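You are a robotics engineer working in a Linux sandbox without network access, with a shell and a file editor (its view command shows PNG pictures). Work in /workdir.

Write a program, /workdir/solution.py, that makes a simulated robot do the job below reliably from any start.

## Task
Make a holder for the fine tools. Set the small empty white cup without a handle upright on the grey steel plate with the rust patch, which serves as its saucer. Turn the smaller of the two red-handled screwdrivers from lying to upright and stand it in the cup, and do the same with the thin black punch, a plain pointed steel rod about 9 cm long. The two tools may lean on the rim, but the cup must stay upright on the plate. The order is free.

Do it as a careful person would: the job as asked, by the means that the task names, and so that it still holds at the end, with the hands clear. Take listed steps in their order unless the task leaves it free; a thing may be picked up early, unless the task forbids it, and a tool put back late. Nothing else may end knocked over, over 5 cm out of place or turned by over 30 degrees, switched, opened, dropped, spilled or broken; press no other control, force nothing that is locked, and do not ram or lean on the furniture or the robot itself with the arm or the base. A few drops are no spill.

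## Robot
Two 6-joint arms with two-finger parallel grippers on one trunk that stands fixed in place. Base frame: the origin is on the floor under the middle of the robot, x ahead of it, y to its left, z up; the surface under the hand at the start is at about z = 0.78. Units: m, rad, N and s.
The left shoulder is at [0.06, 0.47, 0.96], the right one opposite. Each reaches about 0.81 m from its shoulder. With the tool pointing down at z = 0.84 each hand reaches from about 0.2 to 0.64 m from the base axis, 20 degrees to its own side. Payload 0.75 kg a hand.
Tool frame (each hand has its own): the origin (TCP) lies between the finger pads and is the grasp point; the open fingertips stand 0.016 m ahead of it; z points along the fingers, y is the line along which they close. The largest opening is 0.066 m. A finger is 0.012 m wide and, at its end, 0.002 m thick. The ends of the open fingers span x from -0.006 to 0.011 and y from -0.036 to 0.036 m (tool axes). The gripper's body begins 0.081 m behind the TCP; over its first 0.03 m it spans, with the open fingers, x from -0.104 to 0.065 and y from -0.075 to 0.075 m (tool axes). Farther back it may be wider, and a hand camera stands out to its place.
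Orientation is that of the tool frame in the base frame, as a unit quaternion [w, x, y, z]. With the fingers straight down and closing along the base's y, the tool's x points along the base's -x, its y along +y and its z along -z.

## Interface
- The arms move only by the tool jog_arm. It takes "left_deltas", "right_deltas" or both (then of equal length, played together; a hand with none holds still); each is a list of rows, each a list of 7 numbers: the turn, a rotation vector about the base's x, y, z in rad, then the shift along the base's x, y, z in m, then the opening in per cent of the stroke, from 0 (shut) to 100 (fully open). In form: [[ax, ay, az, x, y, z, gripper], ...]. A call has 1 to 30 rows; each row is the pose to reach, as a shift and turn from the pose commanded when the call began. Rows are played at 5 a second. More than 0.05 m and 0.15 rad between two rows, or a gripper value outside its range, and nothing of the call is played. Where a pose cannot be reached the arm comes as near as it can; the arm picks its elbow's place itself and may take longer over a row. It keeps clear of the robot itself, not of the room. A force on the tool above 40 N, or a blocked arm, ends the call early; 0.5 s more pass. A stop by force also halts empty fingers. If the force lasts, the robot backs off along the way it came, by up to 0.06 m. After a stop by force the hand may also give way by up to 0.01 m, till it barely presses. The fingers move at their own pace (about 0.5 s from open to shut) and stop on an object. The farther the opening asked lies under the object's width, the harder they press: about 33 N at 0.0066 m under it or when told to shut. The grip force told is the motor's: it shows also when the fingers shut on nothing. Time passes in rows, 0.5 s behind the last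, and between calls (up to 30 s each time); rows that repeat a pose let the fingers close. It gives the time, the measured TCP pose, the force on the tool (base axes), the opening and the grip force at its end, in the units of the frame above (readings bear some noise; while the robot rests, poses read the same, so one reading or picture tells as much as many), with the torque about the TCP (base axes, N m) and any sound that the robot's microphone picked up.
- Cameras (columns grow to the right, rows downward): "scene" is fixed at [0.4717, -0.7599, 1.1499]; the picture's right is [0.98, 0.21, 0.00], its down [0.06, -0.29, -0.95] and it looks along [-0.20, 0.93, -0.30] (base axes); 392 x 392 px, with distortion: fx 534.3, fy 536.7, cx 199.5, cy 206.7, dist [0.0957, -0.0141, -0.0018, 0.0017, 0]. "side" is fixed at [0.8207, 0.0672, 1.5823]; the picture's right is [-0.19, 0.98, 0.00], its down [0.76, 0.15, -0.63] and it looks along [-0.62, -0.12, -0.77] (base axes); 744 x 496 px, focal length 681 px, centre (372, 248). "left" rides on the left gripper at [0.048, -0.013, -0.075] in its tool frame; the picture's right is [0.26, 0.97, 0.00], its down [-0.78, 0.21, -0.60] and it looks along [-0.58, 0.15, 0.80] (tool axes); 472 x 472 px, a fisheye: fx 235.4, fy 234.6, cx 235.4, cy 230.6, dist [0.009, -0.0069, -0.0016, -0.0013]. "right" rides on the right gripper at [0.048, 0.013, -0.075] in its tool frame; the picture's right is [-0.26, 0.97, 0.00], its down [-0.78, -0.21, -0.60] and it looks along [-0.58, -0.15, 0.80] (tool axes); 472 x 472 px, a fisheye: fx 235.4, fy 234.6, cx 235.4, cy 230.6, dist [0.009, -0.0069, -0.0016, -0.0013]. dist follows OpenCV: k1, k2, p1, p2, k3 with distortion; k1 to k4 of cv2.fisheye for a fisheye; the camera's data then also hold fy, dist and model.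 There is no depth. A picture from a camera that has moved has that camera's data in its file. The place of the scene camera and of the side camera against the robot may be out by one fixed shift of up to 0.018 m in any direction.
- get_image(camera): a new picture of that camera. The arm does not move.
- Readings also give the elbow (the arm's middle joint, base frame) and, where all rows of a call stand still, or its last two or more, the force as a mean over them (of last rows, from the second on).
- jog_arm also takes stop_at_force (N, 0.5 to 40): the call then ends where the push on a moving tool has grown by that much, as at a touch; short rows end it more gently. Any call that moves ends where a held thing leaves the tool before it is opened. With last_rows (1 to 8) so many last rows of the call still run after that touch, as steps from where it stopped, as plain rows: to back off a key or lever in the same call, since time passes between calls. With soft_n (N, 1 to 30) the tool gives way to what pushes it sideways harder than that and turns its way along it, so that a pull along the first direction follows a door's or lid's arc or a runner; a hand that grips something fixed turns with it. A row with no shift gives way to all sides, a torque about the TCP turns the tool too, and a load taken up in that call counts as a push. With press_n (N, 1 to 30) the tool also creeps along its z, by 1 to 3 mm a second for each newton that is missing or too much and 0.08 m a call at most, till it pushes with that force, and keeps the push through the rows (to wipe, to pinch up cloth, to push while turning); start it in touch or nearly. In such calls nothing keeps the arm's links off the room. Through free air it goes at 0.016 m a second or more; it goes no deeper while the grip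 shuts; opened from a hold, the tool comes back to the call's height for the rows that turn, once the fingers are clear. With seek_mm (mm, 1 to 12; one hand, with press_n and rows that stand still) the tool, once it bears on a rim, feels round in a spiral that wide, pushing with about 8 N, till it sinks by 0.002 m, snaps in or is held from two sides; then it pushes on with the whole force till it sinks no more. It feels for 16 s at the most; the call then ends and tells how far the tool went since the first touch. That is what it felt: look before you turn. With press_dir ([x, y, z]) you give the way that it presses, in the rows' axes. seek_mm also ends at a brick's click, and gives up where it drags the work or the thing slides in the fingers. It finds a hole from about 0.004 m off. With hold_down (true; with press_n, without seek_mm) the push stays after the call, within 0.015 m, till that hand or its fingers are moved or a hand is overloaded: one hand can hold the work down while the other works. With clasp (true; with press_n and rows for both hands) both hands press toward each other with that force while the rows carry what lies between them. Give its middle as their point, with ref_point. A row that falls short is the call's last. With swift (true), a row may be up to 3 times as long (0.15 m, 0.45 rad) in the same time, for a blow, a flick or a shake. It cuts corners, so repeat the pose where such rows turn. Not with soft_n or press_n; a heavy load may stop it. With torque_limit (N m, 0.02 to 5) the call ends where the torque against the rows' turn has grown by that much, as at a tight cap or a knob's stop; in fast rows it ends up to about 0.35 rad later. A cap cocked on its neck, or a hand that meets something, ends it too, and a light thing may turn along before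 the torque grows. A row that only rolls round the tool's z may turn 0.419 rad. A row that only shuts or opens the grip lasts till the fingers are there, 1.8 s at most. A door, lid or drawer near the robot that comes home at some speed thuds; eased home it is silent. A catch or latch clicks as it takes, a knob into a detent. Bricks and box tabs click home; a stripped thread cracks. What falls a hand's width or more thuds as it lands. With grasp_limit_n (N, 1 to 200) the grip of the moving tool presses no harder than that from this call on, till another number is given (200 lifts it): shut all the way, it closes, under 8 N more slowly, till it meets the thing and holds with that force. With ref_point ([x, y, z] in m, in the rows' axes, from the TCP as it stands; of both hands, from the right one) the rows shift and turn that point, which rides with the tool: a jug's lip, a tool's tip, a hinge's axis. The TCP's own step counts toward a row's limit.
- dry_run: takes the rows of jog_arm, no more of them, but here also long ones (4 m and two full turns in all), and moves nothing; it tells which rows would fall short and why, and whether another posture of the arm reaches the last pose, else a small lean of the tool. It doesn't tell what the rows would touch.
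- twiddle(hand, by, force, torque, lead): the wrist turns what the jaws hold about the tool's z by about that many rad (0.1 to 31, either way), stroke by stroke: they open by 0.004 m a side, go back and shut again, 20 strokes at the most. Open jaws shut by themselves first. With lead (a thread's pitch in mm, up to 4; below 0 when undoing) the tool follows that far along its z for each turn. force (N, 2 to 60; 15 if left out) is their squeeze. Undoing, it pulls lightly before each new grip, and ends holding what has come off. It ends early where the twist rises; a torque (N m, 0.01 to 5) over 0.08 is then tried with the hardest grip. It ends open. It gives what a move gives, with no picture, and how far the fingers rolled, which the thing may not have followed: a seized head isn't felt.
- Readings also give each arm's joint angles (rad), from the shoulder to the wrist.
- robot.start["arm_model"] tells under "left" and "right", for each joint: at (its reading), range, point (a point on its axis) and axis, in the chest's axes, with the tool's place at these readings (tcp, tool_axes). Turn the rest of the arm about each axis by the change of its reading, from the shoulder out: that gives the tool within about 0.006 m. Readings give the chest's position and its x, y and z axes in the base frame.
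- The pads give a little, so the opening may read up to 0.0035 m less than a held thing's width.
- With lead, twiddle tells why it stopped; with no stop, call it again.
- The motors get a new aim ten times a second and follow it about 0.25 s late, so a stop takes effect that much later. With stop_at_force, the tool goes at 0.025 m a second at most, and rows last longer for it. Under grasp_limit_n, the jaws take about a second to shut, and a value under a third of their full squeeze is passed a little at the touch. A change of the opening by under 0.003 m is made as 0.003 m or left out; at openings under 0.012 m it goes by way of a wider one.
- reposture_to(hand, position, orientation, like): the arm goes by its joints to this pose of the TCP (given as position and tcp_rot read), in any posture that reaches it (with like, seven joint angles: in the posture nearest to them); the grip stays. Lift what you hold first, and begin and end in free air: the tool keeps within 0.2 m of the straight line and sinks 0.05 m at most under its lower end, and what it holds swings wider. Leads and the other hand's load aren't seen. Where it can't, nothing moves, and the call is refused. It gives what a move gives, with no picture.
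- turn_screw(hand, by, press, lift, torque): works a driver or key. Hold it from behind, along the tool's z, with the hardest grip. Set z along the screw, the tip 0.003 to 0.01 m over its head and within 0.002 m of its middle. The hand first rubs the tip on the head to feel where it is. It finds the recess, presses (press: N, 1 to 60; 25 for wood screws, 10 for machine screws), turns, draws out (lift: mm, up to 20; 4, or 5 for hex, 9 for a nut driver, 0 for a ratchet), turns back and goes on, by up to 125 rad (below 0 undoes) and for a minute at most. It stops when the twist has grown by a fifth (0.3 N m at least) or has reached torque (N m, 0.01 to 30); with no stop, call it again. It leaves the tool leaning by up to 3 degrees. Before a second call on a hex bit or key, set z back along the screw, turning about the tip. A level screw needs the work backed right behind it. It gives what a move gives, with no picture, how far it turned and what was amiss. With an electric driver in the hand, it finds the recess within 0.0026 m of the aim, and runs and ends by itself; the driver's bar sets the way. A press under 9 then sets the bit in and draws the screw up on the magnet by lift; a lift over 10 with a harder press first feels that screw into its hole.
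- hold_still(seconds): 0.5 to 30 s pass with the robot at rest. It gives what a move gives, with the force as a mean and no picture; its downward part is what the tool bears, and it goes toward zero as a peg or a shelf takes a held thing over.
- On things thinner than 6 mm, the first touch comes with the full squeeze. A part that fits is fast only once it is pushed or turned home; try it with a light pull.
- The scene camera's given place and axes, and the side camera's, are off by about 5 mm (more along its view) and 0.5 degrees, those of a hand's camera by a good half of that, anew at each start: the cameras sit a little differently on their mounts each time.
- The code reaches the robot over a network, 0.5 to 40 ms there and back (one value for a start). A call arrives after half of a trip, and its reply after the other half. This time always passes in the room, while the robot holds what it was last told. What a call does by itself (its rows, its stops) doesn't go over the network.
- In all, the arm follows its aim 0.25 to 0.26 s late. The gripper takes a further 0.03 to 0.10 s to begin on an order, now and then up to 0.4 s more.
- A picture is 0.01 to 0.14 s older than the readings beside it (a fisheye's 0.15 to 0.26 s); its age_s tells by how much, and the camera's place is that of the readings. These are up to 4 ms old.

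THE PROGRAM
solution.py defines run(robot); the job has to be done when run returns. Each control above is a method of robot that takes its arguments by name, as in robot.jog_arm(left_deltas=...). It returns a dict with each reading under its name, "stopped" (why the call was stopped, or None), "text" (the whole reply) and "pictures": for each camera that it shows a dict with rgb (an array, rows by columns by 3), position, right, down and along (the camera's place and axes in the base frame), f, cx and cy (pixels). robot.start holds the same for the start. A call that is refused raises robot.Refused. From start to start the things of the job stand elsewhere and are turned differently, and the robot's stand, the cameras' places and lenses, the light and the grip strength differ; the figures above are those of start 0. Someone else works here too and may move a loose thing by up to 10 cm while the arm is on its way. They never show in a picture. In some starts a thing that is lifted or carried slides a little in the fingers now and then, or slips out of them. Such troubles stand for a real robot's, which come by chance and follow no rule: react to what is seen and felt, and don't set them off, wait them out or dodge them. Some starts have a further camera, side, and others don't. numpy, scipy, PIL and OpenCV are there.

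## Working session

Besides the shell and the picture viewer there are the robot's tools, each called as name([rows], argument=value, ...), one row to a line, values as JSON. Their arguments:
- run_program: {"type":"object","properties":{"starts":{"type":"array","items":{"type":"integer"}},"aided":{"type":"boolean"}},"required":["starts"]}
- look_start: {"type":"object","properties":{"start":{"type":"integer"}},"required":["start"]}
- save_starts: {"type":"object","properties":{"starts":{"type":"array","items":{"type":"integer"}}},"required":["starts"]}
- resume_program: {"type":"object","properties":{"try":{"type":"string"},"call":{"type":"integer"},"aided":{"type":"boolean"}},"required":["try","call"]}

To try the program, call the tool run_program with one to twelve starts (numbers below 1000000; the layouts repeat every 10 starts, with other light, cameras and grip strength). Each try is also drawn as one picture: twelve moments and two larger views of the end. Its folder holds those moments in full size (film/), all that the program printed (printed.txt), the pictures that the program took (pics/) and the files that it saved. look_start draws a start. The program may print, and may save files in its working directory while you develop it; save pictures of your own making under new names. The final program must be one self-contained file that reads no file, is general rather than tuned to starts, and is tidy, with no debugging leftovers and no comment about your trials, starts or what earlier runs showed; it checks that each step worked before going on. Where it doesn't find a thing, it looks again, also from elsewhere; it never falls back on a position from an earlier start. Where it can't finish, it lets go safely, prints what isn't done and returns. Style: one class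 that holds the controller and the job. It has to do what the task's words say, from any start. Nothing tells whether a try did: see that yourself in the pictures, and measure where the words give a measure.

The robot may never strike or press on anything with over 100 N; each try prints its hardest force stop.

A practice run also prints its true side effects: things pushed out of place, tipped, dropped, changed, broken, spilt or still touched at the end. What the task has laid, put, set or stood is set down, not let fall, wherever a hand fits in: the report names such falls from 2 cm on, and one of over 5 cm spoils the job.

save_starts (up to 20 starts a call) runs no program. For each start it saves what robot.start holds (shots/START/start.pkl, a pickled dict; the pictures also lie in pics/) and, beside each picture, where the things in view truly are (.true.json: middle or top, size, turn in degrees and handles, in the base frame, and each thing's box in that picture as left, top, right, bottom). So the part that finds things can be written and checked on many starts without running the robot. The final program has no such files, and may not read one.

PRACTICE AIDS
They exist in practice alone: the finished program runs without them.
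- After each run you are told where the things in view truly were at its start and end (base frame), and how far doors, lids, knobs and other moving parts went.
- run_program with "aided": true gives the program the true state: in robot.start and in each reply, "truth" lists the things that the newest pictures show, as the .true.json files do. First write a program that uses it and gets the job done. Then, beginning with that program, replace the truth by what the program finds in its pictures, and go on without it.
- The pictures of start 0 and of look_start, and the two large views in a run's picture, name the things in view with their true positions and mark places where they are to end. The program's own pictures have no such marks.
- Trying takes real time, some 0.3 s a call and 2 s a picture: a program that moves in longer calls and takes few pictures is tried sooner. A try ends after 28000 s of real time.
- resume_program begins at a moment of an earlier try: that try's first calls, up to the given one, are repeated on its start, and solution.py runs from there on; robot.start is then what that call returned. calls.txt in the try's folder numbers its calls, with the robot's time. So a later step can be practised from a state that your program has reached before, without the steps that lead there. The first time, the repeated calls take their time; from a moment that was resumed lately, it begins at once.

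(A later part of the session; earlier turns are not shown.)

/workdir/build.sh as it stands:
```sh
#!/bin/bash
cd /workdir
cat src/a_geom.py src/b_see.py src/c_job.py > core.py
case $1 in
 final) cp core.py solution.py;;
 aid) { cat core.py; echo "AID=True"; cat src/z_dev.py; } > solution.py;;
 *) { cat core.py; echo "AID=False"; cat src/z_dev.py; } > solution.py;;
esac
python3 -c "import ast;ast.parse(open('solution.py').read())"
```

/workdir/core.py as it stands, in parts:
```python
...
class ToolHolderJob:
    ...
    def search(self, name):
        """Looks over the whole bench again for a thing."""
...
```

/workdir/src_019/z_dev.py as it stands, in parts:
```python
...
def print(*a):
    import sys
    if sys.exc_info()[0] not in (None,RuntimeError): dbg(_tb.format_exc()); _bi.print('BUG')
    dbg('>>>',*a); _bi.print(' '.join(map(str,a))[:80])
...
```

run_program(starts=[400,401,402,403,404,405,406,407,408,409])

```text
start 400: the program ran to its end; ended at 340 s after 154 calls; force stops 0; side effects: none; picture: runs/020_start400/film.png
truly, at the start (base frame, m): soap cup middle [0.462, -0.246, 0.815], turned 119.0 degrees; steel plate middle [0.465, -0.08, 0.784], turned -90.0 degrees; small screwdriver middle [0.389, 0.256, 0.786], turned -128.0 degrees; centre punch middle [0.355, -0.034, 0.783], turned 145.0 degrees; large screwdriver middle [0.394, 0.192, 0.792], turned -112.0 degrees; tailstock handwheel middle [0.376, 0.312, 0.883], turned to -0.0 degrees (shut 0.0, open 360.0); t-handle key middle [0.445, 0.134, 0.784], turned -35.0 degrees; wooden mallet middle [0.49, 0.096, 0.811], turned -90.0 degrees; black lever middle [0.455, 0.202, 0.787], turned -162.0 degrees; feed handwheel middle [0.312, 0.33, 0.815], turned to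 0.0 degrees (shut 0.0, open 360.0); sheet offcut middle [0.546, 0.055, 0.781], turned -90.0 degrees; motor shaft middle [0.515, 0.214, 0.8], turned to -0.0 degrees (shut 0.0, open 360.0); tailstock quill middle [0.376, 0.382, 0.885], slid to 0.0 (shut -0.008, open 0.014); spacer tube middle [0.576, 0.052, 0.787], turned -117.0 degrees; spare motor middle [0.542, 0.251, 0.828], turned -118.0 degrees; live centre middle [0.376, 0.406, 0.885], turned to 0.0 degrees (shut 0.0, open 360.0)
truly, at the end (base frame, m): soap cup middle [0.466, -0.078, 0.823], turned 138.0 degrees; steel plate middle [0.465, -0.08, 0.784], turned -90.0 degrees; small screwdriver middle [0.464, -0.081, 0.831], turned 141.0 degrees; centre punch middle [0.466, -0.068, 0.833], turned 81.0 degrees; live centre middle [0.376, 0.406, 0.885], turned to 0.0 degrees (shut 0.0, open 360.0); tailstock quill middle [0.376, 0.382, 0.885], slid to 0.0 (shut -0.008, open 0.014); half-turned bar middle [0.376, 0.476, 0.885], turned 86.0 degrees; tailstock handwheel middle [0.376, 0.312, 0.883], turned to -0.0 degrees (shut 0.0, open 360.0); cross slide middle [0.322, 0.443, 0.849], slid to -0.0 (shut -0.022, open 0.009); first chuck jaw middle [0.384, 0.53, 0.898], slid to 0.0 (shut 0.0, open 0.004); second chuck jaw middle [0.361, 0.53, 0.885], slid to 0.0 (shut 0.0, open 0.004); swarf ball middle [0.356, 0.4, 0.837], turned -90.0 degrees; cross slide handwheel middle [0.234, 0.453, 0.827], turned to -0.0 degrees (shut 0.0, open 360.0); lathe chuck middle [0.376, 0.545, 0.885], turned to 0.0 degrees (shut 0.0, open 360.0); lathe carriage middle [0.316, 0.453, 0.825], slid to 0.0 (shut -0.066, open 0.018); chuck ring middle [0.376, 0.555, 0.885], turned to 2.0 degrees (shut 0.0, open 170.0)
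truly, parts that move: tailstock handwheel turns from 0 (shut) to 360 (open) degrees: -0 at the start, -0 to -0 on the way, -0 at the end; feed handwheel turns from 0 (shut) to 360 (open) degrees: 0 at the start, 0 to 0 on the way, 0 at the end; motor shaft turns from 0 (shut) to 360 (open) degrees: -0 at the start, -0 to -0 on the way, -0 at the end; tailstock quill slides from -8 (shut) to 14 (open) mm: 0 at the start, 0 to 0 on the way, 0 at the end; live centre turns from 0 (shut) to 360 (open) degrees: 0 at the start, 0 to 0 on the way, 0 at the end; cross slide slides from -22 (shut) to 9 (open) mm: -0 at the start, -0 to -0 on the way, -0 at the end; first chuck jaw slides from 0 (shut) to 4 (open) mm: 0 at the start, 0 to 0 on the way, 0 at the end; lathe carriage slides from -66 (shut) to 18 (open) mm: 0 at the start, 0 to 0 on the way, 0 at the end
stand_tool: the right arm stopped in row 6 (right hand): the held thing left the tool; the commanded pose is now the measured one
Done: the cup is on the plate and both tools stand in it.

start 401: the program ran to its end; ended at 237 s after 111 calls; force stops 0; side effects: none; picture: runs/020_start401/film.png
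truly, at the start (base frame, m): soap cup middle [0.42, -0.247, 0.815], turned 174.0 degrees; steel plate middle [0.435, -0.133, 0.784], turned 168.0 degrees; small screwdriver middle [0.389, 0.256, 0.786], turned -128.0 degrees; centre punch middle [0.283, -0.109, 0.783], turned 140.0 degrees; large screwdriver middle [0.394, 0.192, 0.792], turned -112.0 degrees; t-handle key middle [0.445, 0.134, 0.784], turned -35.0 degrees; tailstock handwheel middle [0.376, 0.312, 0.883], turned to -0.0 degrees (shut 0.0, open 360.0); wooden mallet middle [0.49, 0.096, 0.811], turned -90.0 degrees; black lever middle [0.455, 0.202, 0.787], turned -162.0 degrees; sheet offcut middle [0.546, 0.055, 0.781], turned -90.0 degrees; motor shaft middle [0.515, 0.214, 0.8], turned to -0.0 degrees (shut 0.0, open 360.0); spacer tube middle [0.576, 0.052, 0.787], turned -117.0 degrees; spare motor middle [0.542, 0.251, 0.828], turned -118.0 degrees; drill lever middle [0.685, -0.395, 1.043], turned to -0.0 degrees (shut 0.0, open 72.0); feed handwheel middle [0.312, 0.33, 0.815], turned to 0.0 degrees (shut 0.0, open 360.0); tailstock quill middle [0.376, 0.382, 0.885], slid to 0.0 (shut -0.008, open 0.014)
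truly, at the end (base frame, m): soap cup middle [0.435, -0.132, 0.823], turned -176.0 degrees; steel plate middle [0.435, -0.133, 0.784], turned 168.0 degrees; small screwdriver middle [0.434, -0.134, 0.831], turned 136.0 degrees; centre punch middle [0.433, -0.119, 0.834], turned 118.0 degrees; live centre middle [0.376, 0.406, 0.885], turned to 0.0 degrees (shut 0.0, open 360.0); tailstock quill middle [0.376, 0.382, 0.885], slid to 0.0 (shut -0.008, open 0.014); half-turned bar middle [0.376, 0.476, 0.885], turned 86.0 degrees; tailstock handwheel middle [0.376, 0.312, 0.883], turned to -0.0 degrees (shut 0.0, open 360.0); cross slide middle [0.322, 0.443, 0.849], slid to -0.0 (shut -0.022, open 0.009); first chuck jaw middle [0.384, 0.53, 0.898], slid to 0.0 (shut 0.0, open 0.004); swarf ball middle [0.356, 0.4, 0.837], turned -90.0 degrees; lathe chuck middle [0.376, 0.545, 0.885], turned to 0.0 degrees (shut 0.0, open 360.0); cross slide handwheel middle [0.234, 0.453, 0.827], turned to -0.0 degrees (shut 0.0, open 360.0); lathe carriage middle [0.316, 0.453, 0.825], slid to 0.0 (shut -0.066, open 0.018); feed handwheel middle [0.312, 0.33, 0.815], turned to 0.0 degrees (shut 0.0, open 360.0); barrel plug middle [0.485, 0.407, 0.785], turned -46.0 degrees
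truly, parts that move: tailstock handwheel turns from 0 (shut) to 360 (open) degrees: -0 at the start, -0 to -0 on the way, -0 at the end; motor shaft turns from 0 (shut) to 360 (open) degrees: -0 at the start, -0 to -0 on the way, -0 at the end; drill lever turns from 0 (shut) to 72 (open) degrees: -0 at the start, -0 to -0 on the way, -0 at the end; feed handwheel turns from 0 (shut) to 360 (open) degrees: 0 at the start, 0 to 0 on the way, 0 at the end; tailstock quill slides from -8 (shut) to 14 (open) mm: 0 at the start, 0 to 0 on the way, 0 at the end; live centre turns from 0 (shut) to 360 (open) degrees: 0 at the start, 0 to 0 on the way, 0 at the end; cross slide slides from -22 (shut) to 9 (open) mm: -0 at the start, -0 to -0 on the way, -0 at the end; first chuck jaw slides from 0 (shut) to 4 (open) mm: 0 at the start, 0 to 0 on the way, 0 at the end
Done: the cup is on the plate and both tools stand in it.

start 402: the program ran to its end; ended at 262 s after 115 calls; force stops 0; side effects: none; picture: runs/020_start402/film.png
truly, at the start (base frame, m): soap cup middle [0.385, -0.104, 0.815], turned 24.0 degrees; steel plate middle [0.512, -0.092, 0.784], turned -81.0 degrees; small screwdriver middle [0.439, 0.256, 0.786], turned -128.0 degrees; centre punch middle [0.332, 0.008, 0.783], turned -108.0 degrees; tailstock handwheel middle [0.426, 0.312, 0.883], turned to -0.0 degrees (shut 0.0, open 360.0); large screwdriver middle [0.444, 0.193, 0.792], turned -112.0 degrees; feed handwheel middle [0.362, 0.33, 0.815], turned to 0.0 degrees (shut 0.0, open 360.0); black lever middle [0.505, 0.202, 0.787], turned -162.0 degrees; t-handle key middle [0.495, 0.135, 0.784], turned -35.0 degrees; tailstock quill middle [0.426, 0.382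, 0.885], slid to 0.0 (shut -0.008, open 0.014); wooden mallet middle [0.54, 0.096, 0.811], turned -90.0 degrees; live centre middle [0.426, 0.406, 0.885], turned to 0.0 degrees (shut 0.0, open 360.0); motor shaft middle [0.565, 0.214, 0.8], turned to -0.0 degrees (shut 0.0, open 360.0); swarf tangle middle [0.38, 0.398, 0.829], turned -90.0 degrees; swarf ball middle [0.406, 0.4, 0.837], turned -90.0 degrees; spare motor middle [0.592, 0.251, 0.828], turned -118.0 degrees
truly, at the end (base frame, m): soap cup middle [0.514, -0.09, 0.823], turned 14.0 degrees; steel plate middle [0.512, -0.092, 0.784], turned -81.0 degrees; small screwdriver middle [0.507, -0.09, 0.833], turned 145.0 degrees; centre punch middle [0.519, -0.08, 0.834], turned 65.0 degrees; live centre middle [0.426, 0.406, 0.885], turned to 0.0 degrees (shut 0.0, open 360.0); tailstock quill middle [0.426, 0.382, 0.885], slid to 0.0 (shut -0.008, open 0.014); cross slide middle [0.372, 0.443, 0.849], slid to -0.0 (shut -0.022, open 0.009); half-turned bar middle [0.426, 0.477, 0.885], turned 86.0 degrees; cross slide handwheel middle [0.284, 0.453, 0.827], turned to -0.0 degrees (shut 0.0, open 360.0); tailstock handwheel middle [0.426, 0.312, 0.883], turned to -0.0 degrees (shut 0.0, open 360.0); swarf tangle middle [0.38, 0.398, 0.829], turned -90.0 degrees; swarf ball middle [0.406, 0.4, 0.837], turned -90.0 degrees; lathe carriage middle [0.366, 0.453, 0.825], slid to 0.0 (shut -0.066, open 0.018); feed handwheel middle [0.362, 0.33, 0.815], turned to 0.0 degrees (shut 0.0, open 360.0); paper strip middle [0.34, 0.464, 0.788], its own corners [[0.333, 0.578, 0.788], [0.333, 0.351, 0.788], [0.346, 0.351, 0.788], [0.346, 0.578, 0.788]], 100% lying open; switch cord middle [0.315, 0.495, 0.704]
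truly, parts that move: tailstock handwheel turns from 0 (shut) to 360 (open) degrees: -0 at the start, -0 to -0 on the way, -0 at the end; feed handwheel turns from 0 (shut) to 360 (open) degrees: 0 at the start, 0 to 0 on the way, 0 at the end; tailstock quill slides from -8 (shut) to 14 (open) mm: 0 at the start, 0 to 0 on the way, 0 at the end; live centre turns from 0 (shut) to 360 (open) degrees: 0 at the start, 0 to 0 on the way, 0 at the end; motor shaft turns from 0 (shut) to 360 (open) degrees: -0 at the start, -0 to -0 on the way, -0 at the end; cross slide slides from -22 (shut) to 9 (open) mm: -0 at the start, -0 to -0 on the way, -0 at the end; lathe carriage slides from -66 (shut) to 18 (open) mm: 0 at the start, 0 to 0 on the way, 0 at the end; first chuck jaw slides from 0 (shut) to 4 (open) mm: 0 at the start, 0 to 0 on the way, 0 at the end
Done: the cup is on the plate and both tools stand in it.

start 403: the program ran to its end; ended at 251 s after 118 calls; force stops 0; side effects: none; picture: runs/020_start403/film.png
truly, at the start (base frame, m): soap cup middle [0.35, -0.239, 0.815], turned 129.0 degrees; steel plate middle [0.458, -0.101, 0.784], turned 94.0 degrees; small screwdriver middle [0.389, 0.256, 0.786], turned -128.0 degrees; centre punch middle [0.271, 0.111, 0.783], turned 84.0 degrees; large screwdriver middle [0.394, 0.192, 0.792], turned -112.0 degrees; tailstock handwheel middle [0.376, 0.312, 0.883], turned to -0.0 degrees (shut 0.0, open 360.0); t-handle key middle [0.445, 0.134, 0.784], turned -35.0 degrees; wooden mallet middle [0.49, 0.096, 0.811], turned -90.0 degrees; black lever middle [0.455, 0.202, 0.787], turned -162.0 degrees; socket screw middle [0.439, 0.214, 0.783], turned 71.0 degrees; motor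 shaft middle [0.515, 0.214, 0.8], turned to -0.0 degrees (shut 0.0, open 360.0); feed handwheel middle [0.312, 0.33, 0.815], turned to 0.0 degrees (shut 0.0, open 360.0); tailstock quill middle [0.376, 0.382, 0.885], slid to 0.0 (shut -0.008, open 0.014); spare motor middle [0.542, 0.251, 0.828], turned -118.0 degrees; sheet offcut middle [0.546, 0.055, 0.781], turned -90.0 degrees; emery stick middle [0.541, -0.355, 0.785], turned 85.0 degrees
truly, at the end (base frame, m): soap cup middle [0.461, -0.1, 0.823], turned 133.0 degrees; steel plate middle [0.458, -0.101, 0.784], turned 94.0 degrees; small screwdriver middle [0.454, -0.11, 0.835], turned -67.0 degrees; centre punch middle [0.464, -0.109, 0.833], turned -76.0 degrees; live centre middle [0.376, 0.406, 0.885], turned to 0.0 degrees (shut 0.0, open 360.0); tailstock quill middle [0.376, 0.382, 0.885], slid to 0.0 (shut -0.008, open 0.014); half-turned bar middle [0.376, 0.476, 0.885], turned 86.0 degrees; tailstock handwheel middle [0.376, 0.312, 0.883], turned to -0.0 degrees (shut 0.0, open 360.0); cross slide middle [0.322, 0.443, 0.849], slid to -0.0 (shut -0.022, open 0.009); first chuck jaw middle [0.384, 0.53, 0.898], slid to 0.0 (shut 0.0, open 0.004); lathe chuck middle [0.376, 0.545, 0.885], turned to 0.0 degrees (shut 0.0, open 360.0); cross slide handwheel middle [0.234, 0.453, 0.827], turned to -0.0 degrees (shut 0.0, open 360.0); lathe carriage middle [0.316, 0.453, 0.825], slid to 0.0 (shut -0.066, open 0.018); third chuck jaw middle [0.384, 0.53, 0.872], slid to 0.0 (shut 0.0, open 0.004); feed handwheel middle [0.312, 0.33, 0.815], turned to 0.0 degrees (shut 0.0, open 360.0); paper strip middle [0.29, 0.464, 0.788], its own corners [[0.283, 0.578, 0.788], [0.283, 0.351, 0.788], [0.296, 0.351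, 0.788], [0.296, 0.578, 0.788]], 100% lying open
truly, parts that move: tailstock handwheel turns from 0 (shut) to 360 (open) degrees: -0 at the start, -0 to -0 on the way, -0 at the end; motor shaft turns from 0 (shut) to 360 (open) degrees: -0 at the start, -0 to -0 on the way, -0 at the end; feed handwheel turns from 0 (shut) to 360 (open) degrees: 0 at the start, 0 to 0 on the way, 0 at the end; tailstock quill slides from -8 (shut) to 14 (open) mm: 0 at the start, 0 to 0 on the way, 0 at the end; live centre turns from 0 (shut) to 360 (open) degrees: 0 at the start, 0 to 0 on the way, 0 at the end; cross slide slides from -22 (shut) to 9 (open) mm: -0 at the start, -0 to -0 on the way, -0 at the end; first chuck jaw slides from 0 (shut) to 4 (open) mm: 0 at the start, 0 to 0 on the way, 0 at the end; lathe carriage slides from -66 (shut) to 18 (open) mm: 0 at the start, 0 to 0 on the way, 0 at the end
Done: the cup is on the plate and both tools stand in it.

start 404: the program ran to its end; ended at 268 s after 121 calls; force stops 0; side effects: none; picture: runs/020_start404/film.png
truly, at the start (base frame, m): soap cup middle [0.468, -0.328, 0.815], turned -177.0 degrees; steel plate middle [0.505, -0.169, 0.784], turned -101.0 degrees; small screwdriver middle [0.439, 0.206, 0.786], turned -128.0 degrees; centre punch middle [0.346, -0.046, 0.783], turned -18.0 degrees; large screwdriver middle [0.444, 0.143, 0.792], turned -112.0 degrees; tailstock handwheel middle [0.426, 0.262, 0.883], turned to -0.0 degrees (shut 0.0, open 360.0); feed handwheel middle [0.362, 0.28, 0.815], turned to 0.0 degrees (shut 0.0, open 360.0); t-handle key middle [0.495, 0.085, 0.784], turned -35.0 degrees; black lever middle [0.505, 0.152, 0.787], turned -162.0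 degrees; tailstock quill middle [0.426, 0.332, 0.885], slid to 0.0 (shut -0.008, open 0.014); wooden mallet middle [0.54, 0.046, 0.811], turned -90.0 degrees; live centre middle [0.426, 0.356, 0.885], turned to 0.0 degrees (shut 0.0, open 360.0); emery stick middle [0.591, -0.405, 0.785], turned 85.0 degrees; motor shaft middle [0.565, 0.164, 0.8], turned to -0.0 degrees (shut 0.0, open 360.0); swarf ball middle [0.406, 0.35, 0.837], turned -90.0 degrees; brass bar middle [0.645, -0.204, 0.791], turned 86.0 degrees
truly, at the end (base frame, m): soap cup middle [0.503, -0.156, 0.823], turned -145.0 degrees; steel plate middle [0.505, -0.169, 0.784], turned -101.0 degrees; small screwdriver middle [0.499, -0.158, 0.831], turned 127.0 degrees; centre punch middle [0.506, -0.145, 0.834], turned 80.0 degrees; half-turned bar middle [0.426, 0.427, 0.885], turned 86.0 degrees; live centre middle [0.426, 0.356, 0.885], turned to 0.0 degrees (shut 0.0, open 360.0); cross slide middle [0.372, 0.393, 0.849], slid to -0.0 (shut -0.022, open 0.009); cross slide handwheel middle [0.284, 0.403, 0.827], turned to -0.0 degrees (shut 0.0, open 360.0); tailstock quill middle [0.426, 0.332, 0.885], slid to 0.0 (shut -0.008, open 0.014); swarf ball middle [0.406, 0.35, 0.837], turned -90.0 degrees; tailstock handwheel middle [0.426, 0.262, 0.883], turned to -0.0 degrees (shut 0.0, open 360.0); feed handwheel middle [0.362, 0.28, 0.815], turned to 0.0 degrees (shut 0.0, open 360.0); switch cord middle [0.315, 0.445, 0.704]; barrel plug middle [0.535, 0.357, 0.785], turned -46.0 degrees; wedge clamp middle [0.55, 0.45, 0.783], turned -90.0 degrees; motor lead middle [0.583, 0.296, 0.822]
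truly, parts that move: tailstock handwheel turns from 0 (shut) to 360 (open) degrees: -0 at the start, -0 to -0 on the way, -0 at the end; feed handwheel turns from 0 (shut) to 360 (open) degrees: 0 at the start, 0 to 0 on the way, 0 at the end; tailstock quill slides from -8 (shut) to 14 (open) mm: 0 at the start, 0 to 0 on the way, 0 at the end; live centre turns from 0 (shut) to 360 (open) degrees: 0 at the start, 0 to 0 on the way, 0 at the end; motor shaft turns from 0 (shut) to 360 (open) degrees: -0 at the start, -0 to -0 on the way, -0 at the end; cross slide slides from -22 (shut) to 9 (open) mm: -0 at the start, -0 to -0 on the way, -0 at the end; first chuck jaw slides from 0 (shut) to 4 (open) mm: 0 at the start, 0 to 0 on the way, 0 at the end; second chuck jaw slides from 0 (shut) to 4 (open) mm: 0 at the start, 0 to 0 on the way, 0 at the end
Done: the cup is on the plate and both tools stand in it.

start 405: the program ran to its end; ended at 358 s after 165 calls; force stops 1, the hardest at 40 N; side effects: none; picture: runs/020_start405/film.png
truly, at the start (base frame, m): soap cup middle [0.445, -0.146, 0.815], turned 27.0 degrees; steel plate middle [0.465, -0.03, 0.784], turned -90.0 degrees; small screwdriver middle [0.389, 0.306, 0.786], turned -128.0 degrees; centre punch middle [0.316, 0.115, 0.783], turned 108.0 degrees; tailstock handwheel middle [0.376, 0.362, 0.883], turned to -0.0 degrees (shut 0.0, open 360.0); large screwdriver middle [0.394, 0.242, 0.792], turned -112.0 degrees; t-handle key middle [0.445, 0.184, 0.784], turned -35.0 degrees; wooden mallet middle [0.49, 0.146, 0.811], turned -90.0 degrees; black lever middle [0.455, 0.252, 0.787], turned -162.0 degrees; socket screw middle [0.439, 0.264, 0.783], turned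 71.0 degrees; tailstock quill middle [0.376, 0.432, 0.885], slid to 0.0 (shut -0.008, open 0.014); feed handwheel middle [0.312, 0.38, 0.815], turned to 0.0 degrees (shut 0.0, open 360.0); motor shaft middle [0.515, 0.264, 0.8], turned to -0.0 degrees (shut 0.0, open 360.0); spare motor middle [0.542, 0.301, 0.828], turned -118.0 degrees; brass bar middle [0.595, -0.104, 0.791], turned 86.0 degrees; live centre middle [0.376, 0.456, 0.885], turned to 0.0 degrees (shut 0.0, open 360.0)
truly, at the end (base frame, m): soap cup middle [0.466, -0.03, 0.823], turned 34.0 degrees; steel plate middle [0.465, -0.03, 0.784], turned -90.0 degrees; small screwdriver middle [0.459, -0.031, 0.831], turned -84.0 degrees; centre punch middle [0.469, -0.04, 0.833], turned -80.0 degrees; tailstock quill middle [0.376, 0.432, 0.885], slid to 0.0 (shut -0.008, open 0.014); tailstock handwheel middle [0.376, 0.362, 0.883], turned to -0.0 degrees (shut 0.0, open 360.0); live centre middle [0.376, 0.456, 0.885], turned to 0.0 degrees (shut 0.0, open 360.0); half-turned bar middle [0.376, 0.526, 0.885], turned 86.0 degrees; cross slide middle [0.322, 0.493, 0.849], slid to -0.0 (shut -0.022, open 0.009); swarf ball middle [0.356, 0.45, 0.837], turned -90.0 degrees; feed handwheel middle [0.312, 0.38, 0.815], turned to 0.0 degrees (shut 0.0, open 360.0); first chuck jaw middle [0.384, 0.58, 0.898], slid to 0.0 (shut 0.0, open 0.004); second chuck jaw middle [0.361, 0.58, 0.885], slid to 0.0 (shut 0.0, open 0.004); cross slide handwheel middle [0.234, 0.503, 0.827], turned to -0.0 degrees (shut 0.0, open 360.0); lathe carriage middle [0.316, 0.503, 0.825], slid to 0.0 (shut -0.066, open 0.018); lathe chuck middle [0.376, 0.595, 0.885], turned to 0.0 degrees (shut 0.0, open 360.0)
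truly, parts that move: tailstock handwheel turns from 0 (shut) to 360 (open) degrees: -0 at the start, -0 to -0 on the way, -0 at the end; tailstock quill slides from -8 (shut) to 14 (open) mm: 0 at the start, 0 to 0 on the way, 0 at the end; feed handwheel turns from 0 (shut) to 360 (open) degrees: 0 at the start, 0 to 0 on the way, 0 at the end; motor shaft turns from 0 (shut) to 360 (open) degrees: -0 at the start, -0 to -0 on the way, -0 at the end; live centre turns from 0 (shut) to 360 (open) degrees: 0 at the start, 0 to 0 on the way, 0 at the end; cross slide slides from -22 (shut) to 9 (open) mm: -0 at the start, -0 to -0 on the way, -0 at the end; first chuck jaw slides from 0 (shut) to 4 (open) mm: 0 at the start, 0 to 0 on the way, 0 at the end; second chuck jaw slides from 0 (shut) to 4 (open) mm: 0 at the start, 0 to 0 on the way, 0 at the end
stand_tool: the left arm stopped in row 1 (left hand): the force on the tool passed its limit at 40 N (the readings are from after the stop); the commanded pose is now the measured one
stand_tool: the left hand can't stand the punch as it holds it
Done: the cup is on the plate and both tools stand in it.

start 406: the program ran to its end; ended at 250 s after 112 calls; force stops 0; side effects: none; picture: runs/020_start406/film.png
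truly, at the start (base frame, m): soap cup middle [0.338, -0.336, 0.815], turned 101.0 degrees; steel plate middle [0.355, -0.186, 0.784], turned -130.0 degrees; small screwdriver middle [0.389, 0.206, 0.786], turned -128.0 degrees; centre punch middle [0.293, 0.114, 0.783], turned 115.0 degrees; large screwdriver middle [0.394, 0.142, 0.792], turned -112.0 degrees; tailstock handwheel middle [0.376, 0.262, 0.883], turned to -0.0 degrees (shut 0.0, open 360.0); t-handle key middle [0.445, 0.084, 0.784], turned -35.0 degrees; wooden mallet middle [0.49, 0.046, 0.811], turned -90.0 degrees; black lever middle [0.455, 0.152, 0.787], turned -162.0 degrees; motor shaft middle [0.515, 0.164, 0.8], turned to -0.0 degrees (shut 0.0, open 360.0); sheet offcut middle [0.546, 0.005, 0.781], turned -90.0 degrees; spare motor middle [0.542, 0.201, 0.828], turned -118.0 degrees; feed handwheel middle [0.312, 0.28, 0.815], turned to 0.0 degrees (shut 0.0, open 360.0); spacer tube middle [0.576, 0.002, 0.787], turned -117.0 degrees; ball-peen hammer middle [0.616, 0.012, 0.791], turned -124.0 degrees; swarf tangle middle [0.33, 0.348, 0.829], turned -90.0 degrees
truly, at the end (base frame, m): soap cup middle [0.356, -0.187, 0.823], turned 119.0 degrees; steel plate middle [0.355, -0.186, 0.784], turned -130.0 degrees; small screwdriver middle [0.358, -0.187, 0.833], turned -95.0 degrees; centre punch middle [0.355, -0.197, 0.833], turned -95.0 degrees; half-turned bar middle [0.376, 0.426, 0.885], turned 86.0 degrees; cross slide middle [0.322, 0.393, 0.849], slid to -0.0 (shut -0.022, open 0.009); lathe chuck middle [0.376, 0.495, 0.885], turned to 0.0 degrees (shut 0.0, open 360.0); cross slide handwheel middle [0.234, 0.403, 0.827], turned to -0.0 degrees (shut 0.0, open 360.0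); lathe carriage middle [0.316, 0.403, 0.825], slid to 0.0 (shut -0.066, open 0.018); tailstock handwheel middle [0.376, 0.262, 0.883], turned to -0.0 degrees (shut 0.0, open 360.0); paper strip middle [0.29, 0.414, 0.788], its own corners [[0.283, 0.528, 0.788], [0.283, 0.301, 0.788], [0.296, 0.301, 0.788], [0.296, 0.528, 0.788]], 100% lying open; feed handwheel middle [0.312, 0.28, 0.815], turned to 0.0 degrees (shut 0.0, open 360.0); barrel plug middle [0.485, 0.357, 0.785], turned -46.0 degrees; wedge clamp middle [0.5, 0.45, 0.783], turned -90.0 degrees; switch cord middle [0.265, 0.445, 0.704]; emery stick middle [0.541, -0.405, 0.785], turned 85.0 degrees
truly, parts that move: tailstock handwheel turns from 0 (shut) to 360 (open) degrees: -0 at the start, -0 to -0 on the way, -0 at the end; motor shaft turns from 0 (shut) to 360 (open) degrees: -0 at the start, -0 to -0 on the way, -0 at the end; feed handwheel turns from 0 (shut) to 360 (open) degrees: 0 at the start, 0 to 0 on the way, 0 at the end; cross slide slides from -22 (shut) to 9 (open) mm: -0 at the start, -0 to -0 on the way, -0 at the end; first chuck jaw slides from 0 (shut) to 4 (open) mm: 0 at the start, 0 to 0 on the way, 0 at the end; second chuck jaw slides from 0 (shut) to 4 (open) mm: 0 at the start, 0 to 0 on the way, 0 at the end; lathe chuck turns from 0 (shut) to 360 (open) degrees: 0 at the start, 0 to 0 on the way, 0 at the end; lathe carriage slides from -66 (shut) to 18 (open) mm: 0 at the start, 0 to 0 on the way, 0 at the end
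Done: the cup is on the plate and both tools stand in it.

start 407: the program ran to its end; ended at 252 s after 116 calls; force stops 0; side effects: none; picture: runs/020_start407/film.png
truly, at the start (base frame, m): soap cup middle [0.314, -0.157, 0.815], turned 50.0 degrees; steel plate middle [0.448, -0.084, 0.784], turned 96.0 degrees; small screwdriver middle [0.389, 0.256, 0.786], turned -128.0 degrees; centre punch middle [0.311, 0.068, 0.783], turned -179.0 degrees; tailstock handwheel middle [0.376, 0.312, 0.883], turned to -0.0 degrees (shut 0.0, open 360.0); large screwdriver middle [0.394, 0.193, 0.792], turned -112.0 degrees; socket screw middle [0.439, 0.214, 0.783], turned 71.0 degrees; black lever middle [0.455, 0.202, 0.787], turned -162.0 degrees; t-handle key middle [0.445, 0.135, 0.784], turned -35.0 degrees; feed handwheel middle [0.312, 0.33, 0.815], turned to 0.0 degrees (shut 0.0, open 360.0); wooden mallet middle [0.49, 0.096, 0.811], turned -90.0 degrees; motor shaft middle [0.515, 0.214, 0.8], turned to -0.0 degrees (shut 0.0, open 360.0); spare motor middle [0.542, 0.251, 0.828], turned -118.0 degrees; emery stick middle [0.541, -0.355, 0.785], turned 85.0 degrees; swarf tangle middle [0.33, 0.398, 0.829], turned -90.0 degrees; brass bar middle [0.595, -0.154, 0.791], turned 86.0 degrees
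truly, at the end (base frame, m): soap cup middle [0.449, -0.083, 0.823], turned 54.0 degrees; steel plate middle [0.448, -0.084, 0.784], turned 96.0 degrees; small screwdriver middle [0.452, -0.082, 0.831], turned -83.0 degrees; centre punch middle [0.446, -0.094, 0.834], turned -91.0 degrees; half-turned bar middle [0.376, 0.477, 0.885], turned 86.0 degrees; tailstock handwheel middle [0.376, 0.312, 0.883], turned to -0.0 degrees (shut 0.0, open 360.0); cross slide middle [0.322, 0.443, 0.849], slid to -0.0 (shut -0.022, open 0.009); first chuck jaw middle [0.384, 0.53, 0.898], slid to 0.0 (shut 0.0, open 0.004); second chuck jaw middle [0.36, 0.53, 0.885], slid to 0.0 (shut 0.0, open 0.004); swarf tangle middle [0.33, 0.398, 0.829], turned -90.0 degrees; cross slide handwheel middle [0.234, 0.453, 0.827], turned to -0.0 degrees (shut 0.0, open 360.0); lathe chuck middle [0.376, 0.545, 0.885], turned to 0.0 degrees (shut 0.0, open 360.0); lathe carriage middle [0.316, 0.453, 0.825], slid to 0.0 (shut -0.066, open 0.018); chuck ring middle [0.376, 0.555, 0.885], turned to 2.0 degrees (shut 0.0, open 170.0); third chuck jaw middle [0.384, 0.53, 0.872], slid to 0.0 (shut 0.0, open 0.004); feed handwheel middle [0.312, 0.33, 0.815], turned to 0.0 degrees (shut 0.0, open 360.0)
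truly, parts that move: tailstock handwheel turns from 0 (shut) to 360 (open) degrees: -0 at the start, -0 to -0 on the way, -0 at the end; feed handwheel turns from 0 (shut) to 360 (open) degrees: 0 at the start, 0 to 0 on the way, 0 at the end; motor shaft turns from 0 (shut) to 360 (open) degrees: -0 at the start, -0 to -0 on the way, -0 at the end; cross slide slides from -22 (shut) to 9 (open) mm: -0 at the start, -0 to -0 on the way, -0 at the end; first chuck jaw slides from 0 (shut) to 4 (open) mm: 0 at the start, 0 to 0 on the way, 0 at the end; lathe carriage slides from -66 (shut) to 18 (open) mm: 0 at the start, 0 to 0 on the way, 0 at the end; second chuck jaw slides from 0 (shut) to 4 (open) mm: 0 at the start, 0 to 0 on the way, 0 at the end; live centre turns from 0 (shut) to 360 (open) degrees: 0 at the start, 0 to 0 on the way, 0 at the end
Done: the cup is on the plate and both tools stand in it.

start 408: the program ran to its end; ended at 265 s after 124 calls; force stops 0; side effects: none; picture: runs/020_start408/film.png
truly, at the start (base frame, m): soap cup middle [0.34, -0.296, 0.815], turned 161.0 degrees; steel plate middle [0.397, -0.176, 0.784], turned 82.0 degrees; small screwdriver middle [0.389, 0.206, 0.786], turned -128.0 degrees; centre punch middle [0.317, -0.003, 0.783], turned -17.0 degrees; large screwdriver middle [0.394, 0.142, 0.792], turned -112.0 degrees; tailstock handwheel middle [0.376, 0.262, 0.883], turned to -0.0 degrees (shut 0.0, open 360.0); t-handle key middle [0.445, 0.084, 0.784], turned -35.0 degrees; black lever middle [0.455, 0.152, 0.787], turned -162.0 degrees; wooden mallet middle [0.49, 0.046, 0.811], turned -90.0 degrees; feed handwheel middle [0.312, 0.28, 0.815], turned to 0.0 degrees (shut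 0.0, open 360.0); motor shaft middle [0.515, 0.164, 0.8], turned to -0.0 degrees (shut 0.0, open 360.0); sheet offcut middle [0.546, 0.005, 0.781], turned -90.0 degrees; spacer tube middle [0.576, 0.002, 0.787], turned -117.0 degrees; spare motor middle [0.542, 0.201, 0.828], turned -118.0 degrees; live centre middle [0.376, 0.356, 0.885], turned to 0.0 degrees (shut 0.0, open 360.0); swarf tangle middle [0.33, 0.348, 0.829], turned -90.0 degrees
truly, at the end (base frame, m): soap cup middle [0.398, -0.176, 0.823], turned 166.0 degrees; steel plate middle [0.397, -0.176, 0.784], turned 82.0 degrees; small screwdriver middle [0.395, -0.177, 0.831], turned 117.0 degrees; centre punch middle [0.402, -0.166, 0.833], turned 53.0 degrees; half-turned bar middle [0.376, 0.426, 0.885], turned 86.0 degrees; live centre middle [0.376, 0.356, 0.885], turned to 0.0 degrees (shut 0.0, open 360.0); second chuck jaw middle [0.361, 0.48, 0.885], slid to 0.0 (shut 0.0, open 0.004); cross slide middle [0.322, 0.393, 0.849], slid to -0.0 (shut -0.022, open 0.009); lathe chuck middle [0.376, 0.495, 0.885], turned to 0.0 degrees (shut 0.0, open 360.0); third chuck jaw middle [0.384, 0.48, 0.872], slid to 0.0 (shut 0.0, open 0.004); cross slide handwheel middle [0.234, 0.403, 0.827], turned to -0.0 degrees (shut 0.0, open 360.0); lathe carriage middle [0.316, 0.403, 0.825], slid to 0.0 (shut -0.066, open 0.018); tailstock handwheel middle [0.376, 0.262, 0.883], turned to -0.0 degrees (shut 0.0, open 360.0); paper strip middle [0.29, 0.414, 0.788], its own corners [[0.283, 0.528, 0.788], [0.283, 0.301, 0.788], [0.296, 0.301, 0.788], [0.296, 0.528, 0.788]], 100% lying open; feed handwheel middle [0.312, 0.28, 0.815], turned to 0.0 degrees (shut 0.0, open 360.0); cord switch middle [0.261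, 0.569, 0.795], turned -139.0 degrees
truly, parts that move: tailstock handwheel turns from 0 (shut) to 360 (open) degrees: -0 at the start, -0 to -0 on the way, -0 at the end; feed handwheel turns from 0 (shut) to 360 (open) degrees: 0 at the start, 0 to 0 on the way, 0 at the end; motor shaft turns from 0 (shut) to 360 (open) degrees: -0 at the start, -0 to -0 on the way, -0 at the end; live centre turns from 0 (shut) to 360 (open) degrees: 0 at the start, 0 to 0 on the way, 0 at the end; cross slide slides from -22 (shut) to 9 (open) mm: -0 at the start, -0 to -0 on the way, -0 at the end; first chuck jaw slides from 0 (shut) to 4 (open) mm: 0 at the start, 0 to 0 on the way, 0 at the end; second chuck jaw slides from 0 (shut) to 4 (open) mm: 0 at the start, 0 to 0 on the way, 0 at the end; third chuck jaw slides from 0 (shut) to 4 (open) mm: 0 at the start, 0 to 0 on the way, 0 at the end
Done: the cup is on the plate and both tools stand in it.

start 409: the program ran to its end; ended at 266 s after 118 calls; force stops 0; side effects: none; picture: runs/020_start409/film.png
truly, at the start (base frame, m): soap cup middle [0.446, -0.241, 0.815], turned -148.0 degrees; steel plate middle [0.457, -0.097, 0.784], turned 0.0 degrees; small screwdriver middle [0.389, 0.256, 0.786], turned -128.0 degrees; centre punch middle [0.3, -0.027, 0.783], turned -93.0 degrees; large screwdriver middle [0.394, 0.193, 0.792], turned -112.0 degrees; t-handle key middle [0.445, 0.135, 0.784], turned -35.0 degrees; tailstock handwheel middle [0.376, 0.312, 0.883], turned to -0.0 degrees (shut 0.0, open 360.0); emery stick middle [0.541, -0.355, 0.785], turned 85.0 degrees; wooden mallet middle [0.49, 0.096, 0.811], turned -90.0 degrees; drill switch middle [0.689, -0.35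, 0.972], turned to 0.0 degrees (shut 0.0, open 24.0); black lever middle [0.455, 0.202, 0.787], turned -162.0 degrees; drill lever middle [0.686, -0.395, 1.043], turned to -0.0 degrees (shut 0.0, open 72.0); socket screw middle [0.439, 0.214, 0.783], turned 71.0 degrees; brass bar middle [0.595, -0.154, 0.791], turned 86.0 degrees; sheet offcut middle [0.546, 0.055, 0.781], turned -90.0 degrees; bar tray middle [0.595, -0.153, 0.785], turned -90.0 degrees
truly, at the end (base frame, m): soap cup middle [0.458, -0.097, 0.823], turned -135.0 degrees; steel plate middle [0.457, -0.097, 0.784], turned 0.0 degrees; small screwdriver middle [0.455, -0.1, 0.831], turned 127.0 degrees; centre punch middle [0.461, -0.087, 0.833], turned 71.0 degrees; live centre middle [0.376, 0.406, 0.885], turned to 0.0 degrees (shut 0.0, open 360.0); half-turned bar middle [0.376, 0.477, 0.885], turned 86.0 degrees; tailstock handwheel middle [0.376, 0.312, 0.883], turned to -0.0 degrees (shut 0.0, open 360.0); cross slide middle [0.322, 0.443, 0.849], slid to -0.0 (shut -0.022, open 0.009); first chuck jaw middle [0.384, 0.53, 0.898], slid to 0.0 (shut 0.0, open 0.004); second chuck jaw middle [0.36, 0.53, 0.885], slid to 0.0 (shut 0.0, open 0.004); lathe chuck middle [0.376, 0.545, 0.885], turned to 0.0 degrees (shut 0.0, open 360.0); cross slide handwheel middle [0.234, 0.453, 0.827], turned to -0.0 degrees (shut 0.0, open 360.0); third chuck jaw middle [0.384, 0.53, 0.872], slid to 0.0 (shut 0.0, open 0.004); lathe carriage middle [0.316, 0.453, 0.825], slid to 0.0 (shut -0.066, open 0.018); feed handwheel middle [0.312, 0.33, 0.815], turned to 0.0 degrees (shut 0.0, open 360.0); paper strip middle [0.29, 0.464, 0.788], its own corners [[0.283, 0.578, 0.788], [0.283, 0.351, 0.788], [0.296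, 0.351, 0.788], [0.296, 0.578, 0.788]], 100% lying open
truly, parts that move: tailstock handwheel turns from 0 (shut) to 360 (open) degrees: -0 at the start, -0 to -0 on the way, -0 at the end; drill switch turns from 0 (shut) to 24 (open) degrees: 0 at the start, 0 to 0 on the way, 0 at the end; drill lever turns from 0 (shut) to 72 (open) degrees: -0 at the start, -0 to -0 on the way, -0 at the end; motor shaft turns from 0 (shut) to 360 (open) degrees: -0 at the start, -0 to -0 on the way, -0 at the end; feed handwheel turns from 0 (shut) to 360 (open) degrees: 0 at the start, 0 to 0 on the way, 0 at the end; live centre turns from 0 (shut) to 360 (open) degrees: 0 at the start, 0 to 0 on the way, 0 at the end; cross slide slides from -22 (shut) to 9 (open) mm: -0 at the start, -0 to -0 on the way, -0 at the end; first chuck jaw slides from 0 (shut) to 4 (open) mm: 0 at the start, 0 to 0 on the way, 0 at the end
Done: the cup is on the plate and both tools stand in it.
```

```bash
cd /workdir; ls runs/020_start405 runs/020_start405/film; grep -n -i "stop\|repost" runs/020_start405/calls.txt | head; sed -n 44,75p runs/020_start405/calls.txt | tr '\n' ';'; ls runs/020_start405/pics | grep png | tr '\n' ' '
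```

```text
runs/020_start405:
calls.txt
film
film.png
pics
printed.txt
solution.py

runs/020_start405/film:
00_0s.png
01_20s.png
02_47s.png
03_76s.png
04_93s.png
05_116s.png
06_140s.png
07_174s.png
08_211s.png
09_270s.png
10_320s.png
11_358s.png
56:56 109.0 s reposture_to
57:57 109.7 s reposture_to
44 93.4 s get_image;45 95.4 s jog_arm;46 97.2 s jog_arm;47 97.2 s get_image;48 99.6 s jog_arm;49 100.9 s jog_arm;50 102.1 s jog_arm;51 103.2 s jog_arm;52 104.2 s jog_arm;53 104.9 s jog_arm;54 106.3 s jog_arm;55 108.2 s jog_arm;56 109.0 s reposture_to;57 109.7 s reposture_to;58 115.8 s jog_arm;59 120.1 s jog_arm;60 120.2 s get_image;61 125.8 s jog_arm;62 132.4 s jog_arm;63 132.4 s get_image;64 134.7 s jog_arm;65 136.4 s jog_arm;66 136.5 s get_image;67 138.6 s jog_arm;68 140.0 s jog_arm;69 140.9 s jog_arm;70 142.2 s jog_arm;71 143.4 s jog_arm;72 144.3 s jog_arm;73 145.9 s jog_arm;74 153.0 s jog_arm;75 154.2 s jog_arm;000_left.png 000_right.png 000_scene.png 000_side.png 004_left.png 006_left.png 009_left.png 011_left.png 015_right.png 018_right.png 020_right.png 023_right.png 026_right.png 028_right.png 032_right.png 037_right.png 040_right.png 044_right.png 052_right.png 057_left.png 060_left.png 076_right.png 080_left.png 084_left.png 101_left.png 103_left.png 105_left.png 109_left.png 117_left.png 125_right.png 127_right.png 130_right.png 132_right.png 139_right.png 141_right.png 145_left.png 147_left.png 151_left.png 155_left.png 158_left.png 161_left.png 165_left.png 172_left.png 178_right.png 180_right.png 183_right.png 185_right.png 192_right.png 194_right.png 197_left.png 
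```

View /workdir/runs/020_start405/film.png

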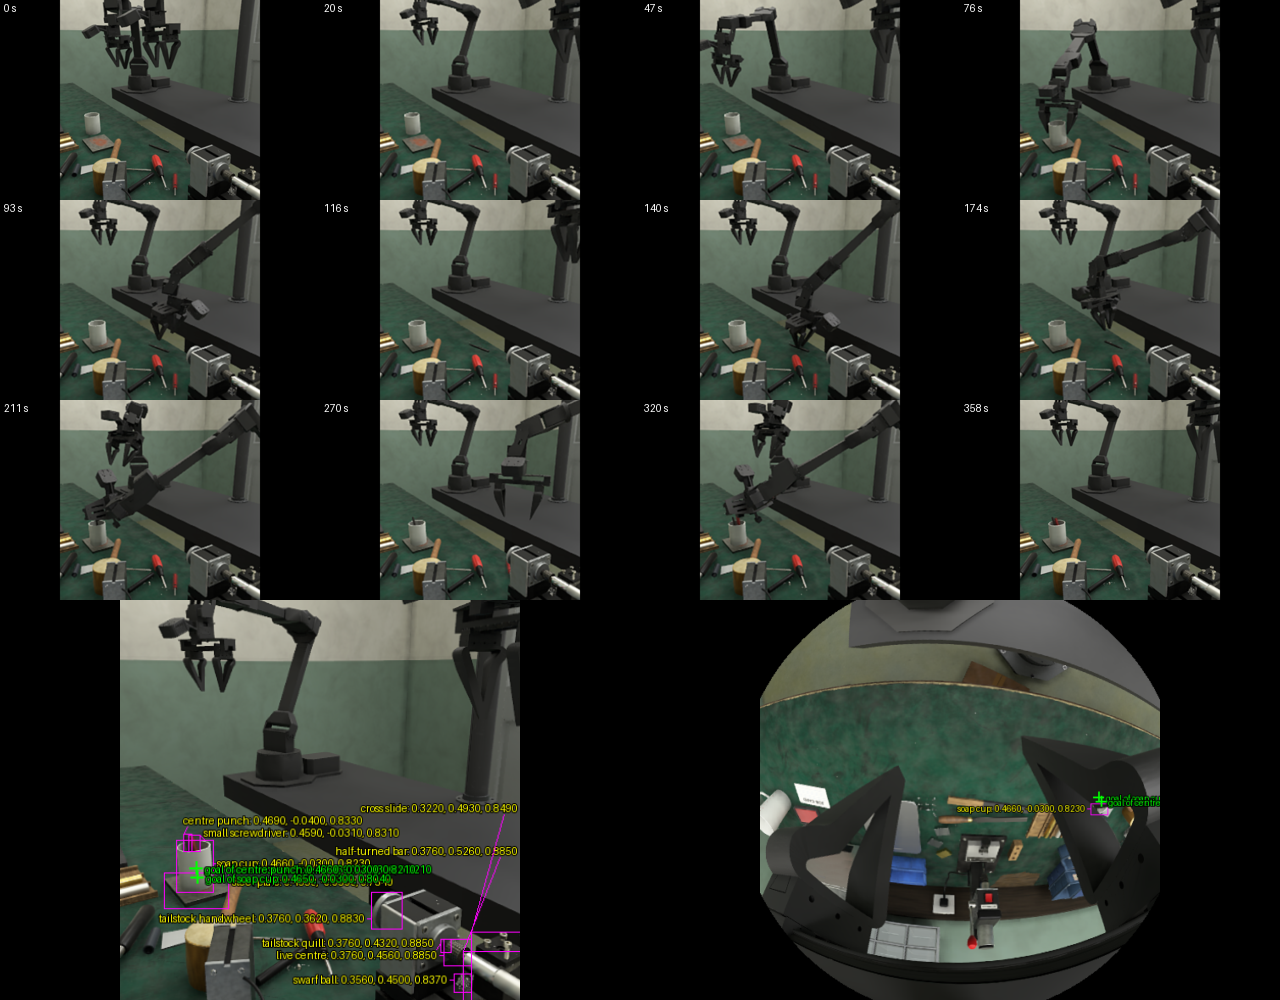

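```bash
cd /workdir && cat > t47.py <<'EOF'
import glob,re,numpy as np
rows=[]
for f in sorted(glob.glob('runs/01[3-79]_*/dbg.txt')):
    L=[l for l in open(f).read().split('\n') if not l.startswith('   ')]
    for i,l in enumerate(L):
        if ' touch_down ' in l:
            j=i-1; seq=[]
            while ' move ' in L[j]: seq.insert(0,L[j]); j-=1
            out=[]
            for s in seq+[l]:
                m=re.search(r'\[([^\]]*)\] err \[([^\]]*)\].*F \[([^\]]*)\]',s)
                p=np.array(m[1].split(),float); e=np.array(m[2].split(),float); F=np.array(m[3].split(','),float)
                out.append((p[2]*1000,p[2]*1000+e[2],np.linalg.norm(F),F[2]))
            rows.append((max(o[2] for o in out),f[5:17],l.split()[2],p[:2],out))
rows.sort(key=lambda r:-r[0])
print(len(rows),np.percentile([r[0] for r in rows],[10,50,75,90,100]).round(1))
for r in rows[:14]+rows[40:44]: print(r[1],r[2],r[3],' | '.join('%.0f>%.1f F%.0f z%.0f'%o for o in r[4]))
EOF
python3 t47.py | cut -c1-250
```

```text
104 [12.5 17.2 19.1 21.3 31.8]
019_start328 right [ 0.402 -0.046] 802>801.0 F9 z6 | 794>796.9 F26 z5 | 792>797.5 F32 z9 | 796>797.1 F26 z-2
017_start46/ left [0.291 0.122] 803>802.6 F6 z5 | 795>796.4 F20 z12 | 792>795.9 F30 z15 | 797>796.4 F4 z-4
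019_start328 right [ 0.319 -0.03 ] 803>803.9 F9 z5 | 795>797.9 F28 z7 | 792>797.3 F16 z15 | 797>798.0 F26 z-1
017_start41/ right [0.32  0.041] 803>800.9 F7 z5 | 803>805.1 F24 z-7 | 803>801.8 F19 z3 | 795>795.5 F7 z6 | 793>795.7 F13 z8 | 797>795.5 F11 z10
015_start301 right [ 0.306 -0.016] 803>802.6 F6 z5 | 795>796.8 F18 z7 | 792>796.3 F23 z10 | 797>796.7 F9 z9
016_start322 right [ 0.319 -0.027] 803>804.4 F7 z5 | 795>796.1 F8 z7 | 792>795.7 F23 z10 | 797>796.5 F5 z-4
014_start224 right [ 0.379 -0.054] 802>800.6 F7 z6 | 794>797.2 F22 z8 | 792>797.7 F19 z10 | 796>797.2 F5 z-4
013_start104 right [ 0.37  -0.053] 803>803.9 F13 z3 | 795>797.3 F19 z5 | 792>796.8 F11 z10 | 797>797.2 F22 z-6
015_start316 left [0.277 0.15 ] 803>802.6 F13 z4 | 795>796.8 F13 z13 | 792>796.2 F22 z22 | 797>796.8 F8 z-4
014_start224 left [0.417 0.177] 803>802.1 F14 z4 | 795>798.2 F22 z10 | 793>798.5 F15 z15 | 797>798.4 F4 z-3
019_start328 left [0.369 0.173] 803>805.3 F7 z6 | 803>803.2 F16 z4 | 795>797.7 F11 z11 | 793>798.1 F21 z13 | 797>797.7 F3 z-3
013_start104 right [ 0.5   -0.064] 803>802.3 F5 z5 | 795>798.6 F16 z7 | 793>799.1 F21 z12 | 797>798.7 F9 z-5
014_start215 left [0.298 0.153] 803>802.5 F6 z6 | 795>797.2 F16 z16 | 792>796.7 F21 z20 | 797>797.7 F7 z-5
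015_start302 right [ 0.363 -0.051] 803>803.9 F6 z5 | 795>797.7 F21 z6 | 792>797.0 F17 z14 | 797>797.8 F9 z-6
015_start302 right [ 0.367 -0.044] 803>802.9 F8 z6 | 795>797.7 F13 z12 | 792>797.2 F18 z17 | 797>798.0 F13 z-4
015_start302 right [ 0.365 -0.05 ] 803>803.6 F6 z6 | 795>797.8 F13 z12 | 792>797.1 F18 z16 | 797>798.0 F5 z-5
015_start309 left [0.362 0.22 ] 803>802.0 F6 z4 | 795>795.9 F11 z6 | 793>796.3 F18 z11 | 797>795.8 F7 z-3
014_start224 right [ 0.331 -0.001] 803>802.7 F7 z5 | 795>797.2 F18 z8 | 793>797.7 F12 z12 | 797>797.3 F11 z-2
```

```bash
cd /workdir && cp solution.py final_020.py && ./build.sh dev && echo built
```

```text
built
```

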